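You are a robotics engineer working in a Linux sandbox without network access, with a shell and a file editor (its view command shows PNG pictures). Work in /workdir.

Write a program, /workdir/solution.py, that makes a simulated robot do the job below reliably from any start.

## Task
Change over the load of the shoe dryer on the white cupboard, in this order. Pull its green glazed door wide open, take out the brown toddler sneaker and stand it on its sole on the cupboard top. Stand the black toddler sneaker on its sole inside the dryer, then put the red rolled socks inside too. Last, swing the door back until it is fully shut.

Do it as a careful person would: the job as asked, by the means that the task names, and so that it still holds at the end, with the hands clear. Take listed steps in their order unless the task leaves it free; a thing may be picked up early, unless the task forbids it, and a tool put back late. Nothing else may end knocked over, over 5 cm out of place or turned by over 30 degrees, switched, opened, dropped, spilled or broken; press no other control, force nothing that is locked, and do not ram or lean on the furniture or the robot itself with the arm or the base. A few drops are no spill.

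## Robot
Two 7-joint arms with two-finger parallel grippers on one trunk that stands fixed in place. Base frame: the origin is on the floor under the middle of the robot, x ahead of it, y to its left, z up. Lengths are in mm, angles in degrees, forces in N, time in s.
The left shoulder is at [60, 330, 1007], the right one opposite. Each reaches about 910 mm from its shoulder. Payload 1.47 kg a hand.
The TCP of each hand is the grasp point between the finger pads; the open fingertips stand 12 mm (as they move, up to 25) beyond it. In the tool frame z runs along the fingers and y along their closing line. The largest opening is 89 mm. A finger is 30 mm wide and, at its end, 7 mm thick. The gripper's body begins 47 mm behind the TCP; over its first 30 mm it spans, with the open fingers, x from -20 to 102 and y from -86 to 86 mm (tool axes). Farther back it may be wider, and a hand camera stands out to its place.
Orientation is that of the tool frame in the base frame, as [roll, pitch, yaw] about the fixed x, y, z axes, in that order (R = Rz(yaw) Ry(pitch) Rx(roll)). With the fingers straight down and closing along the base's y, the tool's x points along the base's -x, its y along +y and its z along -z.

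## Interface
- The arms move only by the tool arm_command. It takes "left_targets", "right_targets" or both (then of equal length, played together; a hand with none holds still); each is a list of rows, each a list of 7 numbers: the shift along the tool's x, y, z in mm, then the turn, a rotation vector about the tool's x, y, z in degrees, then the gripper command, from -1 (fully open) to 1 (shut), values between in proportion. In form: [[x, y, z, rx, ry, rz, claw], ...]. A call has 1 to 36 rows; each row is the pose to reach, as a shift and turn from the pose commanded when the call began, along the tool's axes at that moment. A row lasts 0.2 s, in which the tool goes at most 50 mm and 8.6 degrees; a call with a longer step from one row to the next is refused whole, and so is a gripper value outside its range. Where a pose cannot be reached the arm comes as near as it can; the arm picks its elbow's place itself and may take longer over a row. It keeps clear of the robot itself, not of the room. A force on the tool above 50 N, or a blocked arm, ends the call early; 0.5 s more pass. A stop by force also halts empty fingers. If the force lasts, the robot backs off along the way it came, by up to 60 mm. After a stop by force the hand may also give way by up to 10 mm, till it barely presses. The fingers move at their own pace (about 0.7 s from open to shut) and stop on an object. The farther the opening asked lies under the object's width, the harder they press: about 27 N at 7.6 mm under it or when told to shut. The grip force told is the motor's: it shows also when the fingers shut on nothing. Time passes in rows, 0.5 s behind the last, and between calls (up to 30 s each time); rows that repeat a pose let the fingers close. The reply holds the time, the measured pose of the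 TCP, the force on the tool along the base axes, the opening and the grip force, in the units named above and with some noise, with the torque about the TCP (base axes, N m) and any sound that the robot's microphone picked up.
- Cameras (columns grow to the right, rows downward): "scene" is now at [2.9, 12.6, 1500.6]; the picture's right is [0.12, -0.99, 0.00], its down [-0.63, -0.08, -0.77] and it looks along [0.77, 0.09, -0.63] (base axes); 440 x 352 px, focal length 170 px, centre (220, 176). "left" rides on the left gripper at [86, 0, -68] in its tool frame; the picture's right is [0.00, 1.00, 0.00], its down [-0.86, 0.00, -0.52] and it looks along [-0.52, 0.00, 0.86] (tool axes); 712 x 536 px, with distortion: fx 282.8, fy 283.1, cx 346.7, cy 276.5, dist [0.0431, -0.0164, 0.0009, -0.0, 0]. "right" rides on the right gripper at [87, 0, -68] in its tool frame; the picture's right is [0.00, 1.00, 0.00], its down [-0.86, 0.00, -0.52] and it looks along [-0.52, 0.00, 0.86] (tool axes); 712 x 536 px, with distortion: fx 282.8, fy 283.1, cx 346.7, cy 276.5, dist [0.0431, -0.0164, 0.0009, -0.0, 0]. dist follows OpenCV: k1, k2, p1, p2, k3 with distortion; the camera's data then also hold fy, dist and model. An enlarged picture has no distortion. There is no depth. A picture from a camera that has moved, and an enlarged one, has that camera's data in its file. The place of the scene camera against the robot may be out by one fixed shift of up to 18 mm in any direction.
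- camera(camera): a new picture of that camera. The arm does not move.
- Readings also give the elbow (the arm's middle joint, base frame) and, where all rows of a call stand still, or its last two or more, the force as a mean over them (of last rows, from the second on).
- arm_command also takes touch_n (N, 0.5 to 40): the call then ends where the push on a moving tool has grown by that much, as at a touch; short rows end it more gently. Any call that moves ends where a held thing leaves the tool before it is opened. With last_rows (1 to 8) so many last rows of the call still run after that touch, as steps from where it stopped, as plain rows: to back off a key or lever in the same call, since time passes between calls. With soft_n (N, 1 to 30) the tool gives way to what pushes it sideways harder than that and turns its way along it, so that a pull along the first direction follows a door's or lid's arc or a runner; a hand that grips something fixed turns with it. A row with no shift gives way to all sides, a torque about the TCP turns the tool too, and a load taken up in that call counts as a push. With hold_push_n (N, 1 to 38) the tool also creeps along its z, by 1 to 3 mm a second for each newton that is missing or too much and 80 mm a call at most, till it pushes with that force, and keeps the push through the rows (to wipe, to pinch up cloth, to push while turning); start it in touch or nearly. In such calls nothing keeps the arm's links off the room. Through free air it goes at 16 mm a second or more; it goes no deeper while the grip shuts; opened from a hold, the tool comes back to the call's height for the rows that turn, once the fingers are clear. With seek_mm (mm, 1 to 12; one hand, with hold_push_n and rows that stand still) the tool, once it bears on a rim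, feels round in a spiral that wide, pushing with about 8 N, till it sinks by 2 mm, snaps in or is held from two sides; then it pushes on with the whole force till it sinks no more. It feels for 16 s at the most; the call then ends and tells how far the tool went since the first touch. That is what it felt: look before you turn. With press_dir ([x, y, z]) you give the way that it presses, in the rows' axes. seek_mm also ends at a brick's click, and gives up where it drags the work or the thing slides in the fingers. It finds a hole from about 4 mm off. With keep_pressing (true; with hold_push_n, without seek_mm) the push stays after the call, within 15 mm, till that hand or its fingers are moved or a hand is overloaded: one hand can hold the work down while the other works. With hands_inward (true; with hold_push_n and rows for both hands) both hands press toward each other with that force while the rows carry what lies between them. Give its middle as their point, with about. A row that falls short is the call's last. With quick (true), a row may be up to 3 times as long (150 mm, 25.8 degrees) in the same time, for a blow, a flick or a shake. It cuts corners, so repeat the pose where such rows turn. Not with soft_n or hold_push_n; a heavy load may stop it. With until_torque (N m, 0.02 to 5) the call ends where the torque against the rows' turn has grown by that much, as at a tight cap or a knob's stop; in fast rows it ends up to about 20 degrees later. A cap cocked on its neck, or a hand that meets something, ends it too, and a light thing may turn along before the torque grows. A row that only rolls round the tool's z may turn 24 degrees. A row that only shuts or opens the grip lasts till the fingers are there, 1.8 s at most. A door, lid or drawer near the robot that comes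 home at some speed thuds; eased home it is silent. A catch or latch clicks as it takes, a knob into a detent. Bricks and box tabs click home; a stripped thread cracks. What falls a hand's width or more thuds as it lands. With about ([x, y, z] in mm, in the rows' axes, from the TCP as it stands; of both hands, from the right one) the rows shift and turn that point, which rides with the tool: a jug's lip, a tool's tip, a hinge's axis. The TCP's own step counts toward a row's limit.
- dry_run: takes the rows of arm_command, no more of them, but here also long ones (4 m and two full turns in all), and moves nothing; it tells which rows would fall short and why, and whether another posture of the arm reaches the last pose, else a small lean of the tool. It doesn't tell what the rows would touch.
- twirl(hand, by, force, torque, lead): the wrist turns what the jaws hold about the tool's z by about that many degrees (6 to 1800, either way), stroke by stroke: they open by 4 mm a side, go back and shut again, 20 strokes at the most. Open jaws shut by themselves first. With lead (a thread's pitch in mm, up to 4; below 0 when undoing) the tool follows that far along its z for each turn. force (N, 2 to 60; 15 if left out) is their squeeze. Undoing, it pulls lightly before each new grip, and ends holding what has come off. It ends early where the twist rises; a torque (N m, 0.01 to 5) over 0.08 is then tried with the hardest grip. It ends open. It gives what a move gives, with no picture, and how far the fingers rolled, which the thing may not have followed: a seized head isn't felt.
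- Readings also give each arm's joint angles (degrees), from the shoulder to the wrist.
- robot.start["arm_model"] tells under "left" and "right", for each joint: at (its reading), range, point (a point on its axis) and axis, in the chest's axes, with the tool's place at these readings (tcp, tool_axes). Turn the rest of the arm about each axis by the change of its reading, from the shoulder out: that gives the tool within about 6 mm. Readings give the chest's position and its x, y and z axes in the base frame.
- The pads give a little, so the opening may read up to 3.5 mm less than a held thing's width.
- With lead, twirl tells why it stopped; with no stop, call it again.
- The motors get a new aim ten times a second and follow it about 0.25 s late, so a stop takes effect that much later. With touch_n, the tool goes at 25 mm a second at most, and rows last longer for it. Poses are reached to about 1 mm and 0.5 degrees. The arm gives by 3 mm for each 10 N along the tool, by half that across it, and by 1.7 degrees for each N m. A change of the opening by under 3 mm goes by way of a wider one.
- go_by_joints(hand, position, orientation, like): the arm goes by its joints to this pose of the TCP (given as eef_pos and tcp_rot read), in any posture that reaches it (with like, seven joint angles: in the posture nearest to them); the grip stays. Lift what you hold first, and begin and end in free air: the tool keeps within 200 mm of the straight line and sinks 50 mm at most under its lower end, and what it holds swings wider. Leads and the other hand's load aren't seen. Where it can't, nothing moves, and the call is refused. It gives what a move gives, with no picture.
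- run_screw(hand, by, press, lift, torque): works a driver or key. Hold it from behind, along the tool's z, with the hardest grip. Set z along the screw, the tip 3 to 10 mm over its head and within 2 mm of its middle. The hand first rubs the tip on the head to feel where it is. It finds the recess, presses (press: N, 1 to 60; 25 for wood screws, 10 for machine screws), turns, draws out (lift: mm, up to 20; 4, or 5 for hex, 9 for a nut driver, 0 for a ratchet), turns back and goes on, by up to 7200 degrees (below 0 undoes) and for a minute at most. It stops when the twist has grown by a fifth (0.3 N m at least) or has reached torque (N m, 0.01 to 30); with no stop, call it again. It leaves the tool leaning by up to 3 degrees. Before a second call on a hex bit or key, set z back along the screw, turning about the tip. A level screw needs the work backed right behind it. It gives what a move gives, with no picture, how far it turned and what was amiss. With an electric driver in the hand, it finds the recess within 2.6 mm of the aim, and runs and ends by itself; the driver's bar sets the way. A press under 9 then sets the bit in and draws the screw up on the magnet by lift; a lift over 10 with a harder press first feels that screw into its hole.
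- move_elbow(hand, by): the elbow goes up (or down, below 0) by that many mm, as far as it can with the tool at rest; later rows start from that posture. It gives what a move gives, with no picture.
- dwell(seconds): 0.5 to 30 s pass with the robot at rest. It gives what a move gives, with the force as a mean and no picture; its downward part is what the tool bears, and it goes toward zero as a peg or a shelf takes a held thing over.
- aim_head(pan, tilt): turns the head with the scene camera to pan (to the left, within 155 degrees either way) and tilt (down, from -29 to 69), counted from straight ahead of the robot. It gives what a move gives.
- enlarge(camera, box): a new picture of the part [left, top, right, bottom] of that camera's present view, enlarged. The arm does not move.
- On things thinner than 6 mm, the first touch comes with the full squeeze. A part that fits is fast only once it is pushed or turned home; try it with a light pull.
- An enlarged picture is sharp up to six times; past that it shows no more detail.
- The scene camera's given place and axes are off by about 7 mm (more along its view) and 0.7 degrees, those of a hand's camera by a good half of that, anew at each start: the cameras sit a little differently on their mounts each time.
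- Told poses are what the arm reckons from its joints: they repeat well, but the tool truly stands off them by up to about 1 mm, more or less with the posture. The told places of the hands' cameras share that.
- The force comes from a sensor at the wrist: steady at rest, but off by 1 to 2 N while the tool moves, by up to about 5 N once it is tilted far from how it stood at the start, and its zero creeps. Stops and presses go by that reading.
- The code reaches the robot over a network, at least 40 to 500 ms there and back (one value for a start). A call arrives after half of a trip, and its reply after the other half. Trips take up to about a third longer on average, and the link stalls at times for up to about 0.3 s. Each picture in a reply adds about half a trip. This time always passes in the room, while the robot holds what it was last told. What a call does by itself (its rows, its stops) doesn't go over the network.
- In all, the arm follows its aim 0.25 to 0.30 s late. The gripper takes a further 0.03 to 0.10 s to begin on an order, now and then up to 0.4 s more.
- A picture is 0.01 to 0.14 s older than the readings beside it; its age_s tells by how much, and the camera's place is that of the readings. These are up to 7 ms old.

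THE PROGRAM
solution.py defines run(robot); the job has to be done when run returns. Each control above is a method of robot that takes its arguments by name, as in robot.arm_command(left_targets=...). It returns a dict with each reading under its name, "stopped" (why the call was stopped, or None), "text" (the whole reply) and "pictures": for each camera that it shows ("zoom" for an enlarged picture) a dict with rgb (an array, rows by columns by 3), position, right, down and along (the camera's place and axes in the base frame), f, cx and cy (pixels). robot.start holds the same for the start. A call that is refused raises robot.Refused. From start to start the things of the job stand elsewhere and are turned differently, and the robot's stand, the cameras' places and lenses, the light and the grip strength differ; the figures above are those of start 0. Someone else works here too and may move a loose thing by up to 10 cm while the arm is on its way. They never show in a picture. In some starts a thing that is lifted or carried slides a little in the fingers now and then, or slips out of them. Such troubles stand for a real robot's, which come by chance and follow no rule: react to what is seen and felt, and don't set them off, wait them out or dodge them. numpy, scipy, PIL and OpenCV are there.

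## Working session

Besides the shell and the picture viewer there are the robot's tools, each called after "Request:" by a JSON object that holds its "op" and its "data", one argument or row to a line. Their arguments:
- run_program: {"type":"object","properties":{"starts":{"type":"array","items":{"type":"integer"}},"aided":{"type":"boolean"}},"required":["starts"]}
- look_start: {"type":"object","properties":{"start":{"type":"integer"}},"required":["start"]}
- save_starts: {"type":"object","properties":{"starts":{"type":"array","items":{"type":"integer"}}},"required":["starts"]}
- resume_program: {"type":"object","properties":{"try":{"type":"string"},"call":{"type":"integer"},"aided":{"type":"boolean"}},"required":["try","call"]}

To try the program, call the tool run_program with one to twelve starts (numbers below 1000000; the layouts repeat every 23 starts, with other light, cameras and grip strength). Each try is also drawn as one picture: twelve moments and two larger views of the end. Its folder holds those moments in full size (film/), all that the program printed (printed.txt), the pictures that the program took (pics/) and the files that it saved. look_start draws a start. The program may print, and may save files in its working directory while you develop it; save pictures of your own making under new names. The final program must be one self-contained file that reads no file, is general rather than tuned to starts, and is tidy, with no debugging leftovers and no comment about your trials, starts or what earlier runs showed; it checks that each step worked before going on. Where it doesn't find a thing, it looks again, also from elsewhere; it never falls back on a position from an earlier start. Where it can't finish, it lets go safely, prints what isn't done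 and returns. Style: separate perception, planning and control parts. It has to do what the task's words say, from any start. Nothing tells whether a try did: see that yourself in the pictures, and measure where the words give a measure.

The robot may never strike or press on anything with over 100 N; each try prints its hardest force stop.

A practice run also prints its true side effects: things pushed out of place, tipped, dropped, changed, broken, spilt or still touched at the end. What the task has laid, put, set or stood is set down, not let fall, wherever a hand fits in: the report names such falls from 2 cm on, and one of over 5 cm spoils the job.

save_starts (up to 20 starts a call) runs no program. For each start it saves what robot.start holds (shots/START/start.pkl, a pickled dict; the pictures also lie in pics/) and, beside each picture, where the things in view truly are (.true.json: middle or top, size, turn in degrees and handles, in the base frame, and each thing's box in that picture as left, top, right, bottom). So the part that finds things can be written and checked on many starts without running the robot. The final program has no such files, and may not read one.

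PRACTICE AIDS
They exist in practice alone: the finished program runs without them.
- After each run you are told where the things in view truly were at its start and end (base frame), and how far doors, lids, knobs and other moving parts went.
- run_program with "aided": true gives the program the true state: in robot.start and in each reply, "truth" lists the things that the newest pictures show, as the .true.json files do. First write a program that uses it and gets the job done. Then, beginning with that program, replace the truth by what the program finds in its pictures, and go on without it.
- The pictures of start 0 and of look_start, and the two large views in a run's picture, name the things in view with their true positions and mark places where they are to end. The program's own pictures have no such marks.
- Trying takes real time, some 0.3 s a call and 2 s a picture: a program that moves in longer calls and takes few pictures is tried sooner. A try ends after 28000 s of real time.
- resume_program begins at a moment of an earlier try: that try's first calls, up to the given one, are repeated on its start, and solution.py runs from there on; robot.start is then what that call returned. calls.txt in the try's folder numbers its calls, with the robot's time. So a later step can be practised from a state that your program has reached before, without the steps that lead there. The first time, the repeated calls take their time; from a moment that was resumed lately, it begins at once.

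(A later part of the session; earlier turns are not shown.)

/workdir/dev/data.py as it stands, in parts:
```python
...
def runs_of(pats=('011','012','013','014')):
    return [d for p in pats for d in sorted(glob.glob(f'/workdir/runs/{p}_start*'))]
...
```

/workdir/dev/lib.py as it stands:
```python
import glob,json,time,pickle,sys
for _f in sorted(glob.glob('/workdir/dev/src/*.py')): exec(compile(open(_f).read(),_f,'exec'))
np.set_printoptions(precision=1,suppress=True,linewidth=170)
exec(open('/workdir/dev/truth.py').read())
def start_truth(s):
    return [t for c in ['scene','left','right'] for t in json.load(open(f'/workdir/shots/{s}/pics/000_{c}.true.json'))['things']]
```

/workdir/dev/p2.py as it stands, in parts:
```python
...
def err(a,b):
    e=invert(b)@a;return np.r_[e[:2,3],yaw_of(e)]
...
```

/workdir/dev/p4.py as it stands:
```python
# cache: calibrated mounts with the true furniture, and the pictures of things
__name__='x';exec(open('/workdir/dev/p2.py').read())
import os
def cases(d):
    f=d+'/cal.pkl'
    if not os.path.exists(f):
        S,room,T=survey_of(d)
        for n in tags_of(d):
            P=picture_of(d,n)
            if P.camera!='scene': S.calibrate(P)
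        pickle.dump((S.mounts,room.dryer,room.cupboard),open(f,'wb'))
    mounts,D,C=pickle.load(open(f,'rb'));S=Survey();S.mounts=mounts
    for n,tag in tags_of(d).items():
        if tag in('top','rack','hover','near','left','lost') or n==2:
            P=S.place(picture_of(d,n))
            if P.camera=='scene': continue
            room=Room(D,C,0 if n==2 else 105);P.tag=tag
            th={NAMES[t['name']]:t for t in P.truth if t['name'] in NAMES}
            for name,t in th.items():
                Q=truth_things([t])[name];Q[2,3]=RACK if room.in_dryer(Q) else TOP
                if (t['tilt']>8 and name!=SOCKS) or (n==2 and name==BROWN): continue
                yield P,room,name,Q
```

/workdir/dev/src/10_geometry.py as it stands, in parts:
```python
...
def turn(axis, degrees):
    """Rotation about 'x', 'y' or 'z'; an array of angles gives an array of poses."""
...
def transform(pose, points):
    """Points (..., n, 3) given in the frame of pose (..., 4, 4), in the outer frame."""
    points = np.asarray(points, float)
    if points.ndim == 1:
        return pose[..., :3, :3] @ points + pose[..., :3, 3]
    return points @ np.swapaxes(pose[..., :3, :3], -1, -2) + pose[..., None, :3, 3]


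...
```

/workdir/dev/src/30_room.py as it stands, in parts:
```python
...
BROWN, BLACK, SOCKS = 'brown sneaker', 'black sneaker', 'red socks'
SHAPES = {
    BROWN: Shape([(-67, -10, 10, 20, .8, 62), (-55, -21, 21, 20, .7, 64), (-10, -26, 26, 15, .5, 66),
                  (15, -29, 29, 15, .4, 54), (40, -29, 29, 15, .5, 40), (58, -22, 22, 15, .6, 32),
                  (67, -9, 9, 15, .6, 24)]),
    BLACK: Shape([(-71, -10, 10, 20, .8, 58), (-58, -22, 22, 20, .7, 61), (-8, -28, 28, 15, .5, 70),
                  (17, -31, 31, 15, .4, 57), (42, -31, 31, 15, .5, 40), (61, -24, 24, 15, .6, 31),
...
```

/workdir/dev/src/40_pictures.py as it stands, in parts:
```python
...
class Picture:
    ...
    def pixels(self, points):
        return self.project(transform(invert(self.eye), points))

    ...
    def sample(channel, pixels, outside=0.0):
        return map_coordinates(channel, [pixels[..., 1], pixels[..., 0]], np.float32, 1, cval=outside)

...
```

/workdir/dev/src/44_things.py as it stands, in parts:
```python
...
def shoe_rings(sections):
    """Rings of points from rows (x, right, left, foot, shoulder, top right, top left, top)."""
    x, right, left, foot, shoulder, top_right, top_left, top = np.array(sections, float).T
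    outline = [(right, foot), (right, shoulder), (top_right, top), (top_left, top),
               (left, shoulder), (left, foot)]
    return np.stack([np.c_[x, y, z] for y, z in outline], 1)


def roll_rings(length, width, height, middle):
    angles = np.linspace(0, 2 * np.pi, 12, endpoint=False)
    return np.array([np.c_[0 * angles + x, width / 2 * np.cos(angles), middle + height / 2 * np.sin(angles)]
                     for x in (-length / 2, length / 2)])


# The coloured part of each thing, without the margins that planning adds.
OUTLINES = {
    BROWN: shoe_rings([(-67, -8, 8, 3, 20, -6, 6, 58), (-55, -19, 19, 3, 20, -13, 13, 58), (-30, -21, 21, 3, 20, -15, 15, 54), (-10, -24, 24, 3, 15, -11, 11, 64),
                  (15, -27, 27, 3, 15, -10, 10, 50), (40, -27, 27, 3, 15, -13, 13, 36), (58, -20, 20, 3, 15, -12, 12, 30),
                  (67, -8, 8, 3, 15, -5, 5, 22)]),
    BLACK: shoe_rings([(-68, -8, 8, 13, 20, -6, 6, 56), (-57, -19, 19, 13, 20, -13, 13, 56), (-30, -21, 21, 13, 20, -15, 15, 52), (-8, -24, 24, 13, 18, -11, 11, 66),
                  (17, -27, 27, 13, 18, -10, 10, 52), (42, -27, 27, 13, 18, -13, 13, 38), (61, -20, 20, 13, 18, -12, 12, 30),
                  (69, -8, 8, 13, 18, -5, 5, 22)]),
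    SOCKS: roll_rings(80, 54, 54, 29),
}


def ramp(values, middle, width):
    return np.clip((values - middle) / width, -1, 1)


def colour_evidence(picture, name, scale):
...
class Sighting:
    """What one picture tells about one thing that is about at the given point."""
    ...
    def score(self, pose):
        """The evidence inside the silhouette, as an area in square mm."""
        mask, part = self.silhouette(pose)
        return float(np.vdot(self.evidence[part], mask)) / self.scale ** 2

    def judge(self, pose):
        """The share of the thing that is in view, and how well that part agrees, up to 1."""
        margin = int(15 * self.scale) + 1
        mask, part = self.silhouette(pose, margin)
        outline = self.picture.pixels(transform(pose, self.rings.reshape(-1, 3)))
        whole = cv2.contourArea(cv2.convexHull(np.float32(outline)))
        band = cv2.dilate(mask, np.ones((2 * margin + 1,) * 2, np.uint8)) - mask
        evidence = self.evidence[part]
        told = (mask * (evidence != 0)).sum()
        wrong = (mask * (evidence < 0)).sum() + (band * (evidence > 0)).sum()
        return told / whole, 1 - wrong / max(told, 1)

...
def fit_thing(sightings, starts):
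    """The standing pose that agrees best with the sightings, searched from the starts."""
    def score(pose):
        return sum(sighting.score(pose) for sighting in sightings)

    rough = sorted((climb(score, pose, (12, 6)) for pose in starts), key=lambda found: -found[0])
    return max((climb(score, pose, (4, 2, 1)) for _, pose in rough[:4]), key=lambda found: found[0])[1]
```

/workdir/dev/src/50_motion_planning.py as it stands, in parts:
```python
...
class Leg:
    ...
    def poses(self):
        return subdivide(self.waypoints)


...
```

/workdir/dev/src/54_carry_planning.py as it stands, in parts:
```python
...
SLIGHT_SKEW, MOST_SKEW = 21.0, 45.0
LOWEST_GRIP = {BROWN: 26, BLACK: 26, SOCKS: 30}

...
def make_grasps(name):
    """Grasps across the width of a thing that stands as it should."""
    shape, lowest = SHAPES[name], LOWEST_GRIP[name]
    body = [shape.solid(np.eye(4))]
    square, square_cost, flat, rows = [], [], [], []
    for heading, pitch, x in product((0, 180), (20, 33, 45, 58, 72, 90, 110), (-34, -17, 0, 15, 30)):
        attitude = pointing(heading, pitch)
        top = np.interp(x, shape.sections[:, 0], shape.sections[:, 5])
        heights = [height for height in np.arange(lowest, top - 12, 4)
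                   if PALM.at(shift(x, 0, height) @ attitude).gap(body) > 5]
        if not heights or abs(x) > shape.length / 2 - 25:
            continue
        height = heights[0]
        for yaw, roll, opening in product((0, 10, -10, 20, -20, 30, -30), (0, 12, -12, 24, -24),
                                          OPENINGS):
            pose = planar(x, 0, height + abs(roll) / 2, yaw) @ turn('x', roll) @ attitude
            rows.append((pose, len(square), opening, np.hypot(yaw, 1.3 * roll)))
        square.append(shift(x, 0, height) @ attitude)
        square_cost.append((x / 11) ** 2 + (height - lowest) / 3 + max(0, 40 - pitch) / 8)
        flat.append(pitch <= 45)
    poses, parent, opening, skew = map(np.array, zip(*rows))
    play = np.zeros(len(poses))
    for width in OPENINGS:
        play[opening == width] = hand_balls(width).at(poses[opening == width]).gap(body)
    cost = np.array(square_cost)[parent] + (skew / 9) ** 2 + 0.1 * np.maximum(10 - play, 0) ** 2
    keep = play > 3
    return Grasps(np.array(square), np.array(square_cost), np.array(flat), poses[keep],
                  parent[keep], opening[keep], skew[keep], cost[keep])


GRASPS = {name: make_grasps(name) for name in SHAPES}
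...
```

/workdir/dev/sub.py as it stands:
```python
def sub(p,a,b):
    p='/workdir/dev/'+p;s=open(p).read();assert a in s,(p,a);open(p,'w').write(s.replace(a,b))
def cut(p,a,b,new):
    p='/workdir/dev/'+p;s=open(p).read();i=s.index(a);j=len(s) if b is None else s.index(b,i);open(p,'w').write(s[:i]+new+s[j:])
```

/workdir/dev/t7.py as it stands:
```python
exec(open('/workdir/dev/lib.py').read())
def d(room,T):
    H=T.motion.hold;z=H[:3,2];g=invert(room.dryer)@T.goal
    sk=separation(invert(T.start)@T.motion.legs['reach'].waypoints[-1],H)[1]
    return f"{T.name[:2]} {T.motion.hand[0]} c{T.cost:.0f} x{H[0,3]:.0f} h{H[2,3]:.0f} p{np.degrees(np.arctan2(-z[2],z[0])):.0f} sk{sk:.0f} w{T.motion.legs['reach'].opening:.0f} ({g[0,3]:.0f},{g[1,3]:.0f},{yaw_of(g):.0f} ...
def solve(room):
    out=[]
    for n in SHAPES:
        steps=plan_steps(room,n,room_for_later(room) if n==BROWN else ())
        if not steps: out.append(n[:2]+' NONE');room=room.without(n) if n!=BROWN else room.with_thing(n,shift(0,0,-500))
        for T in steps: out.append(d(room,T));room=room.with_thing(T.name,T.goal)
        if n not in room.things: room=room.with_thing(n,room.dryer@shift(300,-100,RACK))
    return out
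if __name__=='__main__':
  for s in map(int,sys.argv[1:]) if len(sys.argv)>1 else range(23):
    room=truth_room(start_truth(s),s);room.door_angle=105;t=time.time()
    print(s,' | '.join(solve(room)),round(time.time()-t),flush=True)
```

```bash
cd /workdir; export OMP_NUM_THREADS=1 OPENBLAS_NUM_THREADS=1
python - <<'E'
exec(open('dev/sub.py').read())
cut('src/44_things.py',"OUTLINES = {","def ramp(","""OUTLINES = {
    BROWN: shoe_rings([(-65, -9, 10, 1, 20, -6, 7, 57), (-57, -18, 20, 1, 20, -14, 14, 55),
                       (-29, -21, 21, 1, 17, -15, 18, 52), (-7, -22, 21, 1, 12, -9, 7, 61),
                       (11, -27, 27, 1, 11, -6, 5, 47), (38, -28, 30, 2, 13, -10, 10, 32),
                       (56, -18, 24, 3, 14, -8, 11, 28), (65, -4, 9, 3, 14, -4, 5, 21)]),
    BLACK: shoe_rings([(-65, -9, 5, 14, 21, -8, 7, 60), (-55, -19, 14, 16, 21, -15, 14, 53),
                       (-28, -21, 18, 16, 22, -16, 17, 50), (-9, -22, 19, 15, 20, -9, 13, 59),
                       (15, -27, 24, 13, 22, -8, 7, 47), (39, -26, 29, 13, 20, -13, 12, 34),
                       (57, -18, 24, 15, 19, -11, 11, 27), (66, -7, 11, 17, 23, -5, 6, 25)]),
    SOCKS: roll_rings(82, 56, 51, 29),
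}
MOUTH = np.array(list(product((-48, -39, -30, -21), (-7, 0, 7), (52,))), float)


""")
sub('src/44_things.py',"    def judge(self, pose):",'''    def mouth_depth(self, pose):
        """How much darker a sneaker is where its mouth would be than at the other end."""
        spots = self.picture.pixels(transform(pose, [MOUTH, MOUTH * (-1, 1, 0.7)]))
        if self.picture.sample(self.visible, spots).min() < 1:
            return 0.0
        mouth, toe = self.picture.sample(self.picture.light, spots).mean(1)
        return toe - mouth

    def judge(self, pose):''')
E
cat > dev/p7.py <<'E'
exec(open('/workdir/dev/p4.py').read())
R=[]
for d in runs_of(('012','013','014')):
    for P,room,name,Q in cases(d):
        if name==SOCKS: continue
        s=Sighting(P,room,name,Q[:3,3]+(0,0,30));vis,ag=s.judge(Q)
        if vis<.6: continue
        F=fit_thing([s],[Q]);G=fit_thing([s],[Q@turn('z',180)])
        print(d[-8:],P.n,P.tag,name[:3],err(F,Q),'vis %.2f ag %.2f'%s.judge(F),'| flip: score %.0f mouth %.2f %.2f'%(s.score(F)-s.score(G),s.mouth_depth(F),s.mouth_depth(G)))
E
python dev/p7.py | sort -k4,4 -s; python dev/p5.py | tail -3
```

```text
_start10 2 top bla [4. 0. 0.] vis 1.01 ag 0.80 | flip: score 1339 mouth 0.49 -1.53
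_start10 14 hover bla [-1.   1.9  3. ] vis 1.00 ag 0.86 | flip: score 939 mouth 0.40 -1.19
_start10 15 near bla [-1.1  1.9  3. ] vis 0.99 ag 0.82 | flip: score 1176 mouth 0.62 -1.50
_start10 17 left bla [-2.9 -3.3 -3. ] vis 1.00 ag 0.83 | flip: score 622 mouth 1.34 -1.58
_start10 18 hover bla [-0.9 -4.  -3. ] vis 0.99 ag 0.91 | flip: score 1036 mouth 0.96 -1.13
_start10 19 near bla [-0.9 -3.8 -3. ] vis 0.98 ag 0.91 | flip: score 1143 mouth 0.88 -1.33
_start10 21 left bla [-0.  -2.  -1.5] vis 0.99 ag 0.91 | flip: score 1406 mouth 0.29 -0.79
_start10 25 left bla [ 1. -2.  0.] vis 0.97 ag 0.95 | flip: score 1502 mouth 1.19 -0.98
_start10 26 rack bla [-2. -2.  0.] vis 1.00 ag 0.86 | flip: score 1751 mouth 1.29 -0.83
_start12 2 top bla [ 2.   2.  -1.5] vis 1.01 ag 0.95 | flip: score 1071 mouth 1.01 -1.25
_start12 15 lost bla [ 2.   2.  -1.5] vis 1.01 ag 0.95 | flip: score 1072 mouth 1.00 -1.21
_start12 17 top bla [ 2.   2.  -1.5] vis 1.01 ag 0.95 | flip: score 1082 mouth 1.01 -1.32
_start13 2 top bla [ 5.  2. -0.] vis 1.02 ag 0.80 | flip: score 1299 mouth 0.54 -0.80
_start13 14 hover bla [ 0.  0. -0.] vis 0.99 ag 0.94 | flip: score 1120 mouth 0.41 -0.65
_start13 15 near bla [ 0.  0. -0.] vis 0.99 ag 0.90 | flip: score 801 mouth 0.68 -0.92
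_start13 17 left bla [-1.9 -2.9 -1.5] vis 1.00 ag 0.74 | flip: score 1034 mouth 0.50 -0.59
_start13 21 left bla [ 1. -5. -0.] vis 0.99 ag 0.89 | flip: score 1611 mouth 1.05 -0.59
_start13 22 rack bla [-3. -3. -0.] vis 1.01 ag 0.79 | flip: score 1453 mouth 1.23 -0.82
2_start5 2 top bla [-2. -2. -0.] vis 1.02 ag 0.85 | flip: score 1111 mouth 0.63 0.05
2_start5 14 hover bla [ 0. -2. -3.] vis 0.99 ag 0.86 | flip: score 830 mouth 0.99 -1.10
2_start5 15 near bla [-0.1 -2.  -4.5] vis 0.98 ag 0.85 | flip: score 791 mouth 1.12 -1.39
2_start5 17 left bla [ 1.9 -1.9 -3. ] vis 0.99 ag 0.80 | flip: score 1389 mouth 0.31 -0.60
2_start5 21 left bla [ 0. -4. -0.] vis 0.99 ag 0.83 | flip: score 1872 mouth 1.65 -1.73
2_start5 22 rack bla [-1.9 -5.4 -4.5] vis 1.01 ag 0.77 | flip: score 1398 mouth 1.32 -0.49
2_start7 2 top bla [0.  4.  1.5] vis 0.98 ag 0.79 | flip: score 820 mouth 0.58 -0.32
2_start7 13 left bla [ 1.  -2.   1.5] vis 0.96 ag 0.95 | flip: score 869 mouth 0.79 -0.86
2_start7 14 hover bla [0. 4. 3.] vis 0.98 ag 0.85 | flip: score 1297 mouth 0.77 -0.54
2_start7 15 near bla [4. 4. 3.] vis 0.97 ag 0.80 | flip: score 1301 mouth 0.41 -0.23
2_start7 17 left bla [-2.   2.9  3. ] vis 0.98 ag 0.65 | flip: score 39 mouth 0.19 0.04
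2_start7 21 left bla [-5.   6.  -1.5] vis 0.95 ag 0.76 | flip: score 229 mouth 0.43 -0.64
2_start7 22 rack bla [ 2. -0. -0.] vis 0.97 ag 0.83 | flip: score 558 mouth 0.13 0.05
2_start8 2 top bla [ 0.  3. -0.] vis 0.88 ag 0.95 | flip: score 421 mouth 0.32 -0.41
2_start8 13 left bla [-2.  1. -0.] vis 0.84 ag 0.94 | flip: score 888 mouth 0.73 -0.33
2_start8 14 hover bla [ 1.  0. -0.] vis 0.91 ag 0.92 | flip: score 336 mouth 0.51 -0.43
2_start8 15 near bla [ 0.  1. -0.] vis 0.91 ag 0.87 | flip: score 363 mouth 0.69 -0.52
2_start8 17 left bla [-2.   0.  -1.5] vis 0.98 ag 0.67 | flip: score 444 mouth 1.56 -1.50
2_start8 18 hover bla [-3.  1. -0.] vis 0.98 ag 0.69 | flip: score 319 mouth 1.47 -1.11
2_start8 19 near bla [ 0.  0. -0.] vis 0.97 ag 0.92 | flip: score 1308 mouth -0.17 0.20
2_start8 22 lost bla [-4.  0.  0.] vis 1.01 ag 0.64 | flip: score 816 mouth 0.60 -0.22
2_start8 23 hover bla [-3.  1.  0.] vis 0.98 ag 0.70 | flip: score 244 mouth 1.47 -0.96
2_start8 24 near bla [0. 0. 0.] vis 0.97 ag 0.93 | flip: score 1283 mouth -0.17 0.24
2_start8 26 left bla [-1.  1. -0.] vis 0.97 ag 0.81 | flip: score 1198 mouth 0.54 -0.07
2_start8 30 left bla [-6.   3.9  3. ] vis 0.99 ag 0.80 | flip: score 807 mouth 1.06 -1.01
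2_start8 31 rack bla [-7.9  4.8  4.5] vis 1.01 ag 0.77 | flip: score 398 mouth 0.65 -0.64
_start10 9 rack bro [3. 1. 0.] vis 0.97 ag 0.85 | flip: score 1525 mouth 0.27 -0.12
_start10 10 hover bro [2. 1. 0.] vis 0.97 ag 0.81 | flip: score 1190 mouth 0.39 -0.20
_start10 11 near bro [1. 1. 0.] vis 0.95 ag 0.90 | flip: score 1098 mouth -0.56 0.52
_start10 13 left bro [1.  0.  1.5] vis 0.93 ag 0.95 | flip: score 1031 mouth 0.91 -0.69
_start10 15 near bro [-1. -1.  0.] vis 0.85 ag 0.95 | flip: score 1521 mouth 0.25 -0.35
_start10 17 left bro [-1.  0.  0.] vis 0.99 ag 0.94 | flip: score 1847 mouth 0.13 0.04
_start10 18 hover bro [1. 2. 0.] vis 0.77 ag 0.97 | flip: score 1102 mouth 0.00 0.00
_start10 22 hover bro [0. 1. 0.] vis 0.96 ag 0.95 | flip: score 1562 mouth 0.34 -0.11
_start10 23 near bro [-1.  1.  0.] vis 0.67 ag 0.96 | flip: score 738 mouth 0.00 0.00
_start10 27 top bro [-2.  1.  0.] vis 0.97 ag 0.95 | flip: score 1601 mouth 0.33 -0.13
_start12 9 rack bro [3. 0. 0.] vis 0.98 ag 0.87 | flip: score 1536 mouth 0.32 -0.09
_start12 10 hover bro [ 0. -1.  0.] vis 0.97 ag 0.77 | flip: score 1193 mouth 0.23 0.01
_start12 11 near bro [ 0. -1.  0.] vis 0.80 ag 0.93 | flip: score 815 mouth -0.27 0.28
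_start13 9 rack bro [ 2.  0. -0.] vis 0.97 ag 0.94 | flip: score 1514 mouth 0.36 -0.11
_start13 10 hover bro [ 2.  1. -0.] vis 0.96 ag 0.82 | flip: score 1121 mouth 0.41 -0.07
_start13 11 near bro [ 2.  1. -0.] vis 0.96 ag 0.92 | flip: score 1261 mouth -0.12 0.18
_start13 13 left bro [-1. -1.  0.] vis 0.93 ag 0.95 | flip: score 1122 mouth -0.22 -0.00
_start13 23 top bro [-2. -4.  0.] vis 0.97 ag 0.88 | flip: score 439 mouth 0.93 -0.95
2_start5 9 rack bro [2. 1. 0.] vis 0.97 ag 0.80 | flip: score 1414 mouth 0.32 -0.11
2_start5 10 hover bro [3. 0. 0.] vis 0.97 ag 0.80 | flip: score 1055 mouth 0.40 -0.41
2_start5 11 near bro [3. 0. 0.] vis 0.96 ag 0.89 | flip: score 1244 mouth -0.35 0.37
2_start5 13 left bro [-1. -0.  0.] vis 0.91 ag 0.93 | flip: score 770 mouth 1.13 -0.77
2_start5 14 hover bro [ 0.  -1.   1.5] vis 0.95 ag 0.93 | flip: score 962 mouth 0.52 -0.46
2_start5 15 near bro [ 0. -2.  0.] vis 0.95 ag 0.93 | flip: score 1281 mouth 0.45 -0.38
2_start5 23 top bro [0. 0. 0.] vis 0.98 ag 0.92 | flip: score 1487 mouth 0.34 -0.29
2_start7 9 rack bro [3. 1. 0.] vis 0.97 ag 0.86 | flip: score 1482 mouth 0.33 -0.10
2_start7 10 hover bro [3. 0. 0.] vis 0.96 ag 0.84 | flip: score 1230 mouth 0.40 -0.14
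2_start7 11 near bro [3. 1. 0.] vis 0.96 ag 0.92 | flip: score 1223 mouth -0.23 0.31
2_start7 13 left bro [ 2.  0. -0.] vis 0.96 ag 0.95 | flip: score 1181 mouth 0.10 0.16
2_start7 14 hover bro [-1.9  1.1 -1.5] vis 0.81 ag 0.95 | flip: score 1254 mouth 2.64 -0.68
2_start7 15 near bro [-2.   2.1 -3. ] vis 0.65 ag 0.95 | flip: score 421 mouth 0.00 0.00
2_start7 18 hover bro [ 0. -2. -0.] vis 0.88 ag 0.93 | flip: score 1233 mouth 1.42 -1.55
2_start7 19 near bro [ 0.  -2.   1.5] vis 0.88 ag 0.83 | flip: score 1398 mouth 1.23 -1.75
2_start7 23 top bro [-3.   1.   1.5] vis 0.93 ag 0.92 | flip: score 265 mouth 1.30 -1.37
2_start8 9 rack bro [0.  1.  1.5] vis 0.98 ag 0.83 | flip: score 1323 mouth 0.28 -0.17
2_start8 10 hover bro [1. 1. 0.] vis 0.96 ag 0.83 | flip: score 1243 mouth 0.38 -0.21
2_start8 11 near bro [1. 1. 0.] vis 0.96 ag 0.90 | flip: score 1195 mouth 0.10 -0.02
2_start8 13 left bro [-1.  1. -0.] vis 0.94 ag 0.81 | flip: score 724 mouth 0.72 -0.35
2_start8 17 left bro [-4.   5.9 -3. ] vis 0.66 ag 0.98 | flip: score 155 mouth 0.00 0.00
2_start8 22 lost bro [-1.9  2.9  1.5] vis 0.91 ag 0.87 | flip: score 602 mouth 1.09 -0.99
2_start8 27 hover bro [-0.9 -1.1  3. ] vis 0.88 ag 0.83 | flip: score 1435 mouth 1.09 -1.52
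2_start8 28 near bro [-1.  -0.   1.5] vis 0.84 ag 0.96 | flip: score 1695 mouth 1.08 -1.48
2_start8 31 rack bro [-2.9  2.  -4.5] vis 0.59 ag 0.62 | flip: score 272 mouth 0.00 0.00
2_start8 32 top bro [-2.   2.   1.5] vis 0.92 ag 0.86 | flip: score 631 mouth 1.09 -1.01
brown sneaker 49 median [0.2 0.4 0. ] abs90 [3.1 2.6 2.5] agree [0.61, 0.81, 0.92] t 0.09
black sneaker 47 median [-0.5  0.5 -0. ] abs90 [4.6 4.6 3.5] agree [0.47, 0.7, 0.85] t 0.11
red socks 46 median [-0.4 -4.1  0. ] abs90 [2.7 6.5 1.8] agree [0.94, 0.95, 0.97] t 0.07
```

```bash
cd /workdir; for s in 10 12 5; do echo == $s; grep -v "^   T" runs/012_start$s/printed.txt | grep -B7 -A3 "click" | cut -c1-170; done; grep -n "door" runs/012_start5/printed.txt | grep -v SHOT
```

```text
== 10
256.5 r J [436.8, -240.6, 1231.7] F [0.0, 0.4, 0.7] w 88.9 0.0
258.6 r J [340.8, 9.2, 1170.9] F [0.4, 0.4, 0.8] w 88.9 0.1
261.0 r J [323.2, 69.7, 1008.9] F [0.7, 0.0, 0.6] w 88.9 0.1
   SHOT 31 right door hover
262.4 r 1 [323.2, 69.7, 1009.0] F [0.9, 0.0, 0.5] w 49.8 0.1
264.1 r 5 [363.5, 42.9, 959.4] F [0.6, 0.6, 0.6] w 49.8 0.0
265.4 r 1 [363.1, 41.7, 958.8] F [-1.3, -2.3, 0.8] w 12.2 27.7
268.6 r 13 [556.7, -49.7, 959.0] F [-27.1, -10.4, 6.8] w 12.2 27.8 heard: click
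270.7 r 1 [556.7, -49.8, 959.0] F [0.4, 0.2, 0.6] w 49.8 0.1
272.0 r 3 [528.9, -50.2, 1007.7] F [0.6, 0.1, 0.5] w 49.8 0.1
   door 0.0
== 12
164.4 r J [428.3, -200.8, 1172.4] F [0.2, 0.1, 0.2] w 88.4 0.0
166.6 r J [259.5, 66.8, 1103.6] F [0.2, -0.1, 0.3] w 88.4 0.0
168.4 r J [272.6, 70.2, 1009.8] F [0.4, 0.2, 0.4] w 88.4 0.1
   SHOT 21 right door hover
169.8 r 1 [272.6, 70.2, 1009.5] F [0.5, 0.1, 0.3] w 50.5 0.0
171.3 r 5 [313.6, 42.5, 958.7] F [0.4, 0.3, 0.2] w 50.5 0.1
172.6 r 1 [312.9, 41.3, 958.8] F [-2.0, -2.6, 1.2] w 11.9 28.1
175.8 r 13 [506.5, -50.1, 958.7] F [-31.3, -13.1, 9.9] w 11.9 28.3 heard: click
177.8 r 1 [506.5, -50.2, 958.6] F [0.2, 0.3, 0.3] w 49.5 0.0
179.8 r 3 [480.3, -48.4, 1008.4] F [0.1, 0.4, 0.2] w 49.5 0.0
   door 0.0
== 5
266.6 r J [454.4, -187.7, 1204.8] F [0.3, -0.1, -0.1] w 88.7 0.0
268.8 r J [270.5, 119.7, 1110.5] F [0.2, -0.2, -0.3] w 88.7 0.0
270.3 r J [282.4, 130.2, 1009.3] F [0.8, -0.6, -0.6] w 88.7 0.1
   SHOT 27 right door hover
272.6 r 1 [282.9, 131.0, 1009.4] F [0.3, -0.1, -0.3] w 50.0 0.1
274.8 r 5 [314.3, 92.8, 959.2] F [0.2, 0.0, -0.3] w 50.0 0.1
276.3 r 1 [314.4, 93.2, 959.1] F [1.0, 1.0, -0.2] w 12.0 27.8
279.9 r 13 [515.8, 2.6, 959.1] F [-3.4, 1.1, 0.1] w 12.0 27.9 heard: click
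281.7 r 1 [515.8, 2.5, 959.1] F [0.3, 0.0, -0.3] w 49.6 0.1
283.6 r 3 [471.9, 13.2, 1008.1] F [0.1, -0.1, -0.3] w 49.6 0.1
   door 0.0
22:   door 35.2
36:   door 105.2
153:   door 34.6
167:   door 0.0
```

```bash
cd /workdir; sed -n 1,200p runs/012_start8/printed.txt | cut -c1-150 | sed -n 28,125p
```

```text
42.1 l J [479.6, 322.5, 1241.0] F [0.1, 0.0, 0.3] w 70.1 0.0
44.6 l J [504.4, 101.9, 1156.2] F [0.0, -0.4, 0.1] w 70.1 0.1
   SHOT 6 left door hover
46.7 l 1 [504.5, 100.5, 1156.2] F [-0.1, -0.3, -0.1] w 70.1 0.1
48.4 l 5 [504.5, 102.0, 1085.9] F [0.0, -0.2, 0.1] w 70.1 0.0
49.8 l 1 [504.5, 102.0, 1085.8] F [0.0, -0.2, 0.2] w 28.5 0.1
53.3 l 14 [416.3, 309.6, 1086.7] F [-0.2, -0.3, 0.1] w 28.5 0.1
54.7 l 1 [416.5, 309.5, 1086.7] F [-0.2, -0.3, 0.1] w 69.6 0.1
56.0 l 3 [415.8, 309.4, 1156.0] F [0.5, -0.4, -0.2] w 69.6 0.0
   door 104.9
   SHOT 7 left door left
   SHOT 8 scene door left
58.7 l J [357.6, 468.7, 1283.0] F [-0.7, -0.4, 0.4] w 69.6 0.1
60.1 r 1 [357.9, -468.8, 1282.3] F [-0.1, -0.3, -0.5] w 88.3 0.1
62.0 r J [458.1, -195.4, 918.6] F [0.1, -0.3, -0.2] w 88.3 0.0
63.8 r J [531.4, -44.6, 916.6] F [-0.2, -0.3, 0.0] w 88.3 0.1
65.5 r J [557.6, 0.4, 934.3] F [-0.5, -0.6, -1.2] w 88.3 0.2
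   SHOT 9 right rack
PLAN 1 brown sneaker right 23 x,h [30. 26.] pitch 147 skew 0.0 goal [ 651. -198.  800.] -150.0
71.7 r J [596.2, 30.5, 861.1] F [-0.3, -0.3, -1.2] w 88.3 0.0
72.8 r J [620.0, 19.9, 907.0] F [-0.5, -0.7, -1.2] w 88.3 0.0
   SHOT 10 right hover
   T brown sneaker [730.0, 20.0, 869.0] -180.0 tilt 0 [836.0, 902.0]
74.6 r 3 [654.9, 20.1, 906.8] F [-0.3, -0.8, -1.0] w 88.3 0.0
   SHOT 11 right near
   T brown sneaker [730.0, 20.0, 869.0] -180.0 tilt 0 [836.0, 902.0]
78.2 r 7 [700.0, 19.8, 861.9] F [-0.4, -0.9, -1.2] w 88.3 0.1
   T brown sneaker [730.0, 20.0, 869.0] -180.0 tilt 0 [836.0, 902.0] in hand [22.3 -0.1 21.3]
80.0 r 1 [699.8, 20.1, 861.8] F [-0.2, -0.7, -0.9] w 57.9 27.5
   T brown sneaker [730.0, 20.0, 869.0] -180.0 tilt 0 [836.0, 902.0] in hand [22.5 -0.  21.4]
81.4 r 3 [700.6, 20.1, 882.7] F [-0.3, -0.8, -1.8] w 57.9 27.7
   T brown sneaker [731.0, 20.0, 890.0] -179.0 tilt 0 [857.0, 923.0] in hand [22.7  0.3 21.5]
85.6 r 17 [624.0, -213.0, 881.2] F [-0.3, -0.4, -1.4] w 56.8 24.3
   T brown sneaker [652.0, -201.0, 886.0] -152.0 tilt 4 [851.0, 922.0] in hand [20.5  3.5 22.8]
   SHOT 12 right held
89.7 r 18 [624.6, -212.7, 829.5] F [-1.1, -0.8, -0.8] w 56.8 24.3 stopped in row 16 (right hand): the force on the tool changed by as much as was aske
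   T brown sneaker [652.0, -201.0, 835.0] -152.0 tilt 4 [800.0, 870.0] in hand [20.7  3.5 21.9]
90.8 r 1 [624.6, -212.7, 829.5] F [-0.8, -0.7, -1.2] w 88.8 0.0
   T brown sneaker [651.0, -199.0, 833.0] -151.0 tilt 0 [800.0, 866.0] in hand [19.1  1.2 23.1]
93.2 r 8 [581.8, -238.5, 924.9] F [-0.5, -0.5, -1.3] w 88.8 0.1
   SHOT 13 right left
   T brown sneaker [651.0, -199.0, 833.0] -151.0 tilt 0 [800.0, 866.0]
PLAN 2 black sneaker right 28 x,h [30. 26.] pitch 108 skew 16.0 goal [ 822. -236.  800.] 180.0
97.0 r J [721.5, -351.5, 939.8] F [-0.3, -0.6, -1.2] w 88.8 0.1
98.8 r J [737.2, -388.7, 950.2] F [0.2, -0.1, -1.1] w 88.8 0.0
100.5 r J [749.8, -387.6, 915.8] F [0.1, 0.2, -0.4] w 88.8 0.0
102.2 r J [745.6, -393.4, 925.0] F [-0.3, -0.1, 0.0] w 88.8 0.0
   SHOT 14 right hover
   T black sneaker [781.0, -344.0, 835.0] -86.0 tilt 0 [800.0, 870.0]
104.0 r 4 [776.7, -394.5, 887.7] F [-0.2, 0.2, 0.1] w 88.8 0.1
   SHOT 15 right near
   T black sneaker [781.0, -344.0, 835.0] -86.0 tilt 0 [800.0, 870.0]
107.4 r 6 [783.6, -373.8, 832.7] F [-0.1, -0.1, -0.1] w 88.8 0.0
   T black sneaker [781.0, -344.0, 835.0] -86.0 tilt 0 [800.0, 870.0] in hand [28.5  5.1  8. ]
109.2 r 1 [783.5, -374.1, 832.7] F [-0.1, -0.2, 0.3] w 60.0 27.9
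   T black sneaker [785.0, -340.0, 835.0] -83.0 tilt 0 [800.0, 870.0] in hand [31.2 10.  10. ]
110.6 r 3 [783.1, -374.1, 851.7] F [-0.2, 0.0, -1.0] w 60.0 27.3
   T black sneaker [784.0, -340.0, 854.0] -83.0 tilt 0 [819.0, 889.0] in hand [31.3  9.4  9.9]
114.3 r 15 [792.6, -234.9, 845.0] F [0.1, -0.4, -1.1] w 60.0 27.6
   T black sneaker [825.0, -244.0, 845.0] 173.0 tilt 12 [803.0, 888.0] in hand [30.8  9.1 10.1]
   SHOT 16 right held
116.2 r 9 [792.5, -236.2, 839.3] F [0.1, -0.3, 0.2] w 60.0 27.8 stopped in row 4 (right hand): the force on the tool changed by as much as was asked; 
   T black sneaker [825.0, -246.0, 839.0] 174.0 tilt 12 [797.0, 882.0] in hand [30.8  9.8 10.5]
117.5 r 1 [792.5, -236.2, 839.3] F [-0.2, -0.2, -0.3] w 88.8 0.0
   T black sneaker [825.0, -238.0, 835.0] 174.0 tilt 0 [800.0, 870.0] in hand [29.5  1.8 14.2]
119.5 r 6 [773.8, -235.8, 925.2] F [0.1, -0.2, -0.1] w 88.8 0.1
   SHOT 17 right left
   T black sneaker [825.0, -238.0, 835.0] 174.0 tilt 0 [800.0, 870.0]
PLAN 1 black sneaker right 16 x,h [ 0. 26.] pitch 135 skew 0.0 goal [734. 110. 836.] 180.0
122.1 r 1 [773.7, -235.5, 925.0] F [0.1, -0.2, -0.4] w 76.0 0.1
124.2 r J [692.3, -226.9, 1013.0] F [0.1, -0.1, -0.2] w 76.0 0.0
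127.0 r J [783.3, -234.2, 925.2] F [-0.3, -0.3, -1.0] w 76.0 0.0
   SHOT 18 right hover
   T black sneaker [825.0, -238.0, 835.0] 174.0 tilt 0 [800.0, 870.0]
129.0 r 4 [782.8, -233.1, 868.5] F [-0.2, -0.4, -0.8] w 76.0 0.0
   SHOT 19 right near
   T black sneaker [825.0, -238.0, 835.0] 174.0 tilt 0 [800.0, 870.0]
132.4 r 7 [824.4, -238.0, 825.3] F [-0.4, -0.8, -0.7] w 76.0 0.1
   T black sneaker [825.0, -238.0, 835.0] 174.0 tilt 0 [800.0, 870.0] in hand [ 7.3 -0.1 -6.5]
134.3 r 1 [824.2, -238.1, 826.8] F [-0.1, -0.4, 1.3] w 53.6 27.7
   T black sneaker [825.0, -240.0, 835.0] 173.0 tilt 0 [800.0, 870.0] in hand [ 6.5  1.9 -5.1]
136.8 r 9 [825.0, -238.3, 904.9] F [0.1, -0.8, -0.9] w 0.0 20.6 stopped in row 9 (right hand): the held thing left the tool; the commanded pose is now
   T black sneaker [824.0, -240.0, 835.0] 173.0 tilt 0 [800.0, 870.0] in hand [-50.2   2.1  48.7]
LOST t joints allow a turn about the tool's z of: [200.0, -240.0]
chest position: [-0.3, -0.0, 1007.0]
chest axes: [[1.0, 0.0, 0.0001], [0.0, 1.0, 0.0], [-0.0001, 0.0, 1.0]]
head pan, tilt: [3.1, 46.4]
stopped in row 9 (right hand): the held thing left the tool; the commanded pose is now the measured one
44.5, -23.8, 88.4, 9.1, 6.7, 13.5]
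right_elbow: [283.0, -240.1, 1182.0]
chest position: [-0.2, -0.0, 1007.0]
chest axes: [[1.0, 0.0, 0.0], [0.0, 1.0, 0.0], [0.0, 0.0, 1.0]]
head pan, tilt: [3.1, 46.4]
   SHOT 20 right lost
   T black sneaker [824.0, -240.0, 835.0] 173.0 tilt 0 [800.0, 870.0]
   SHOT 21 scene lost
   T black sneaker [824.0, -240.0, 835.0] 173.0 tilt 0 [800.0, 870.0]
140.6 r 3 [789.2, -234.8, 940.0] F [-0.3, -0.7, -0.9] w 0.0 20.6
```

```bash
cd /workdir; export OMP_NUM_THREADS=1 OPENBLAS_NUM_THREADS=1
python - <<'E'
exec(open('dev/sub.py').read())
cut('src/44_things.py',"    def mouth_depth(","    def judge(","")
cut('src/44_things.py',"MOUTH = ","\n\ndef ramp(","")
sub('src/54_carry_planning.py',"LOWEST_GRIP = {BROWN: 26, BLACK: 26, SOCKS: 30}","GRIP_HEIGHTS = {BROWN: (26, 40), BLACK: (26, 47), SOCKS: (30, 43)}")
sub('src/54_carry_planning.py',"shape, lowest = SHAPES[name], LOWEST_GRIP[name]","shape, (lowest, highest) = SHAPES[name], GRIP_HEIGHTS[name]")
sub('src/54_carry_planning.py',"np.arange(lowest, top - 12, 4)","np.arange(lowest, min(highest, top - 12), 4)")
sub('src/54_carry_planning.py',"keep = play > 3","keep = (play > 3) & (poses[:, 2, 3] < highest + 4)")
E
python - <<'E'
exec(open('dev/lib.py').read())
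for n,g in GRASPS.items():
    print(n,[(int(H[0,3]),int(H[2,3]),int(round(np.degrees(np.arctan2(-H[2,2],H[0,2])))),round(float(c))) for H,c in zip(g.square,g.square_cost)])
E
(python dev/t7.py 0 1 2 3 4 5 6 7 8 9 10 11 > dev/o1.txt 2>&1 & python dev/t7.py 12 13 14 15 16 17 18 19 20 21 22 > dev/o2.txt 2>&1; wait); cat dev/o1.txt dev/o2.txt
```

```text
brown sneaker [(-34, 26, 20, 12), (-34, 38, 33, 14), (-34, 34, 45, 12), (-34, 34, 58, 12), (-34, 30, 72, 11), (-17, 30, 72, 4), (0, 30, 72, 1), (15, 30, 72, 3), (30, 30, 72, 9), (-34, 26, 90, 10), (-17, 26, 90, 2), (0, 26, 90, 0), (15, 26, 90, 2), (30, 26, 90, 7), (-34, 34, 110, 12), (-17, 26, 110, 2), (0, 26, 110, 0), (15, 26, 110, 2), (30, 26, 110, 7), (15, 34, 160, 7), (30, 26, 160, 10), (-17, 38, 147, 7), (0, 30, 147, 2), (15, 26, 147, 3), (30, 26, 147, 8), (-17, 30, 135, 4), (0, 26, 135, 0), (15, 26, 135, 2), (30, 26, 135, 7), (-34, 34, 122, 12), (-17, 26, 122, 2), (0, 26, 122, 0), (15, 26, 122, 2), (30, 26, 122, 7), (-34, 30, 108, 11), (-17, 26, 108, 2), (0, 26, 108, 0), (15, 26, 108, 2), (30, 26, 108, 7), (-34, 26, 90, 10), (-17, 26, 90, 2), (0, 26, 90, 0), (15, 26, 90, 2), (30, 26, 90, 7), (-34, 34, 70, 12), (-17, 34, 70, 5), (0, 34, 70, 3), (15, 34, 70, 5)]
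black sneaker [(-34, 38, 20, 16), (-34, 34, 33, 13), (-34, 38, 45, 14), (-17, 46, 45, 9), (-34, 34, 58, 12), (-17, 42, 58, 8), (0, 46, 58, 7), (15, 46, 58, 9), (-34, 30, 72, 11), (-17, 34, 72, 5), (0, 34, 72, 3), (15, 34, 72, 5), (30, 34, 72, 10), (-34, 30, 90, 11), (-17, 30, 90, 4), (0, 30, 90, 1), (15, 26, 90, 2), (30, 26, 90, 7), (-34, 38, 110, 14), (-17, 30, 110, 4), (0, 26, 110, 0), (15, 26, 110, 2), (30, 26, 110, 7), (0, 46, 160, 9), (15, 34, 160, 7), (30, 26, 160, 10), (-17, 46, 147, 10), (0, 34, 147, 4), (15, 26, 147, 3), (30, 26, 147, 8), (-34, 46, 135, 16), (-17, 38, 135, 6), (0, 26, 135, 0), (15, 26, 135, 2), (30, 26, 135, 7), (-34, 38, 122, 14), (-17, 30, 122, 4), (0, 26, 122, 0), (15, 26, 122, 2), (30, 26, 122, 7), (-34, 34, 108, 12), (-17, 30, 108, 4), (0, 26, 108, 0), (15, 26, 108, 2), (30, 26, 108, 7), (-34, 30, 90, 11), (-17, 30, 90, 4), (0, 30, 90, 1), (15, 26, 90, 2), (30, 26, 90, 7), (-34, 30, 70, 11), (-17, 38, 70, 6), (0, 38, 70, 4), (15, 38, 70, 6)]
red socks [(-17, 30, 20, 5), (-17, 30, 33, 3), (-17, 30, 45, 2), (0, 42, 45, 4), (15, 42, 45, 6), (-17, 30, 58, 2), (0, 34, 58, 1), (15, 34, 58, 3), (-17, 30, 72, 2), (0, 30, 72, 0), (15, 30, 72, 2), (-17, 30, 90, 2), (0, 30, 90, 0), (15, 30, 90, 2), (-17, 30, 110, 2), (0, 30, 110, 0), (15, 30, 110, 2), (15, 30, 160, 4), (15, 30, 147, 3), (-17, 42, 135, 6), (0, 42, 135, 4), (15, 30, 135, 2), (-17, 34, 122, 4), (0, 34, 122, 1), (15, 30, 122, 2), (-17, 30, 108, 2), (0, 30, 108, 0), (15, 30, 108, 2), (-17, 30, 90, 2), (0, 30, 90, 0), (15, 30, 90, 2), (-17, 30, 70, 2), (0, 30, 70, 0), (15, 30, 70, 2)]
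0 br r c25 x15 h26 p147 sk10 w89 (313,-578,-153) | bl r c30 x30 h26 p135 sk10 w89 (122,-120,-165) | re r c11 x-17 h30 p33 sk0 w89 (94,-260,-0) 8
1 br r c16 x15 h26 p147 sk10 w89 (197,-474,-157) | bl r c35 x-34 h38 p45 sk16 w89 (117,-140,30) | re r c11 x15 h30 p135 sk0 w89 (101,-260,-165) 13
2 br r c17 x15 h26 p147 sk0 w89 (153,-492,180) | bl r c24 x-17 h46 p45 sk0 w89 (122,-120,15) | re r c24 x15 h30 p135 sk16 w89 (94,-260,180) 10
3 br r c14 x0 h30 p147 sk0 w89 (234,-502,175) | bl r c27 x-17 h46 p45 sk0 w76 (122,-160,-0) | re r c8 x-17 h30 p45 sk0 w89 (94,-280,-0) 6
4 br r c11 x15 h26 p147 sk0 w89 (45,-470,-169) | bl r c13 x15 h26 p135 sk0 w89 (122,-140,180) | re r c22 x0 h42 p135 sk20 w89 (94,-260,180) 7
5 br r c20 x15 h26 p147 sk0 w89 (286,-587,-120) | bl r c25 x-17 h46 p45 sk0 w89 (122,-160,15) | re r c12 x-17 h30 p33 sk0 w89 (94,-280,0) 5
6 br r c25 x0 h30 p147 sk0 w89 (248,-492,180) | bl r c21 x-17 h46 p45 sk0 w76 (107,-140,15) | re r c13 x15 h30 p135 sk0 w89 (101,-260,-165) 4
7 br l c13 x15 h26 p147 sk0 w89 (39,-473,180) | bl r c29 x15 h26 p135 sk0 w76 (102,-240,-150) | re r c33 x-17 h30 p33 sk10 w89 (86,-140,15) 6
8 br r c24 x0 h30 p147 sk0 w89 (286,-511,165) | bl r c29 x30 h26 p90 sk23 w89 (20,-473,-165) | bl r c12 x15 h26 p135 sk0 w89 (122,-160,180) | re r c12 x-17 h30 p33 sk0 w89 (94,-280,0) 7
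9 br r c14 x15 h26 p147 sk0 w89 (259,-599,150) | bl l c11 x15 h26 p135 sk0 w89 (122,-140,180) | re r c14 x-17 h30 p45 sk0 w89 (94,-260,-0) 5
10 br r c23 x0 h30 p147 sk0 w89 (286,-568,-135) | bl r c57 x-34 h38 p20 sk38 w89 (39,-473,15) | bl l c21 x-17 h46 p45 sk0 w76 (122,-140,0) | re r c8 x-17 h30 p45 sk0 w89 (94,-260,0) 8
11 br r c9 x15 h26 p147 sk0 w89 (-27,-508,-160) | bl r c24 x-17 h46 p45 sk0 w89 (102,-120,30) | re r c11 x-17 h30 p33 sk0 w89 (94,-280,-0) 5
12 br r c50 x-17 h38 p147 sk0 w89 (286,-606,-135) | bl r c13 x15 h26 p90 sk12 w89 (172,-568,-165) | bl r c15 x0 h26 p135 sk0 w89 (122,-160,180) | re r c9 x-17 h30 p45 sk0 w89 (94,-280,0) 13
13 br l c46 x15 h26 p147 sk0 w89 (57,-612,123) | bl l c40 x-34 h34 p33 sk20 w89 (122,-140,0) | re r c27 x-17 h34 p122 sk23 w89 (166,-511,-177) | re l c7 x15 h30 p135 sk0 w89 (94,-260,180) 9
14 br r c18 x15 h26 p147 sk0 w89 (267,-587,-120) | bl r c26 x-17 h46 p45 sk10 w89 (122,-140,0) | re r c12 x-17 h30 p33 sk0 w89 (94,-260,0) 7
15 br r c55 x15 h26 p147 sk0 w89 (96,-568,-90) | bl r c23 x15 h26 p108 sk16 w89 (248,-568,150) | bl r c16 x0 h26 p135 sk0 w89 (122,-140,180) | re r c14 x15 h30 p135 sk10 w89 (94,-260,180) 11
16 br r c18 x15 h26 p147 sk0 w89 (272,-502,-105) | bl r c22 x15 h34 p160 sk0 w89 (111,-160,-135) | re r c25 x15 h30 p147 sk10 w89 (86,-300,165) 19
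17 br r c21 x15 h26 p147 sk0 w89 (227,-643,-156) | bl l c18 x15 h26 p135 sk12 w89 (122,-140,180) | re r c8 x15 h30 p135 sk0 w89 (86,-260,-165) 4
18 br l c45 x15 h26 p147 sk0 w89 (20,-454,-165) | bl r c26 x15 h26 p108 sk24 w89 (58,-587,150) | bl l c14 x0 h26 p135 sk0 w89 (122,-140,180) | re r c10 x-17 h30 p45 sk0 w89 (94,-280,0) 6
19 br r c21 x15 h26 p147 sk0 w89 (52,-473,-173) | bl r c32 x-17 h46 p147 sk20 w89 (122,-140,180) | re r c11 x15 h30 p135 sk0 w89 (94,-260,180) 6
20 br r c13 x15 h26 p147 sk0 w89 (286,-568,-135) | bl r c25 x-17 h46 p45 sk0 w76 (122,-120,15) | re r c12 x15 h30 p135 sk0 w89 (101,-240,-165) 6
21 br l c38 x15 h26 p147 sk0 w89 (-7,-452,163) | bl r c34 x30 h26 p147 sk20 w89 (102,-240,-150) | re r c8 x0 h30 p90 sk0 w89 (-50,-584,-32) | re l c17 x-17 h30 p45 sk0 w89 (94,-120,-0) 4
22 br r c34 x-17 h38 p147 sk0 w89 (286,-606,-165) | bl r c15 x15 h26 p135 sk0 w89 (122,-140,180) | re r c10 x-17 h30 p33 sk0 w89 (94,-260,0) 6
```

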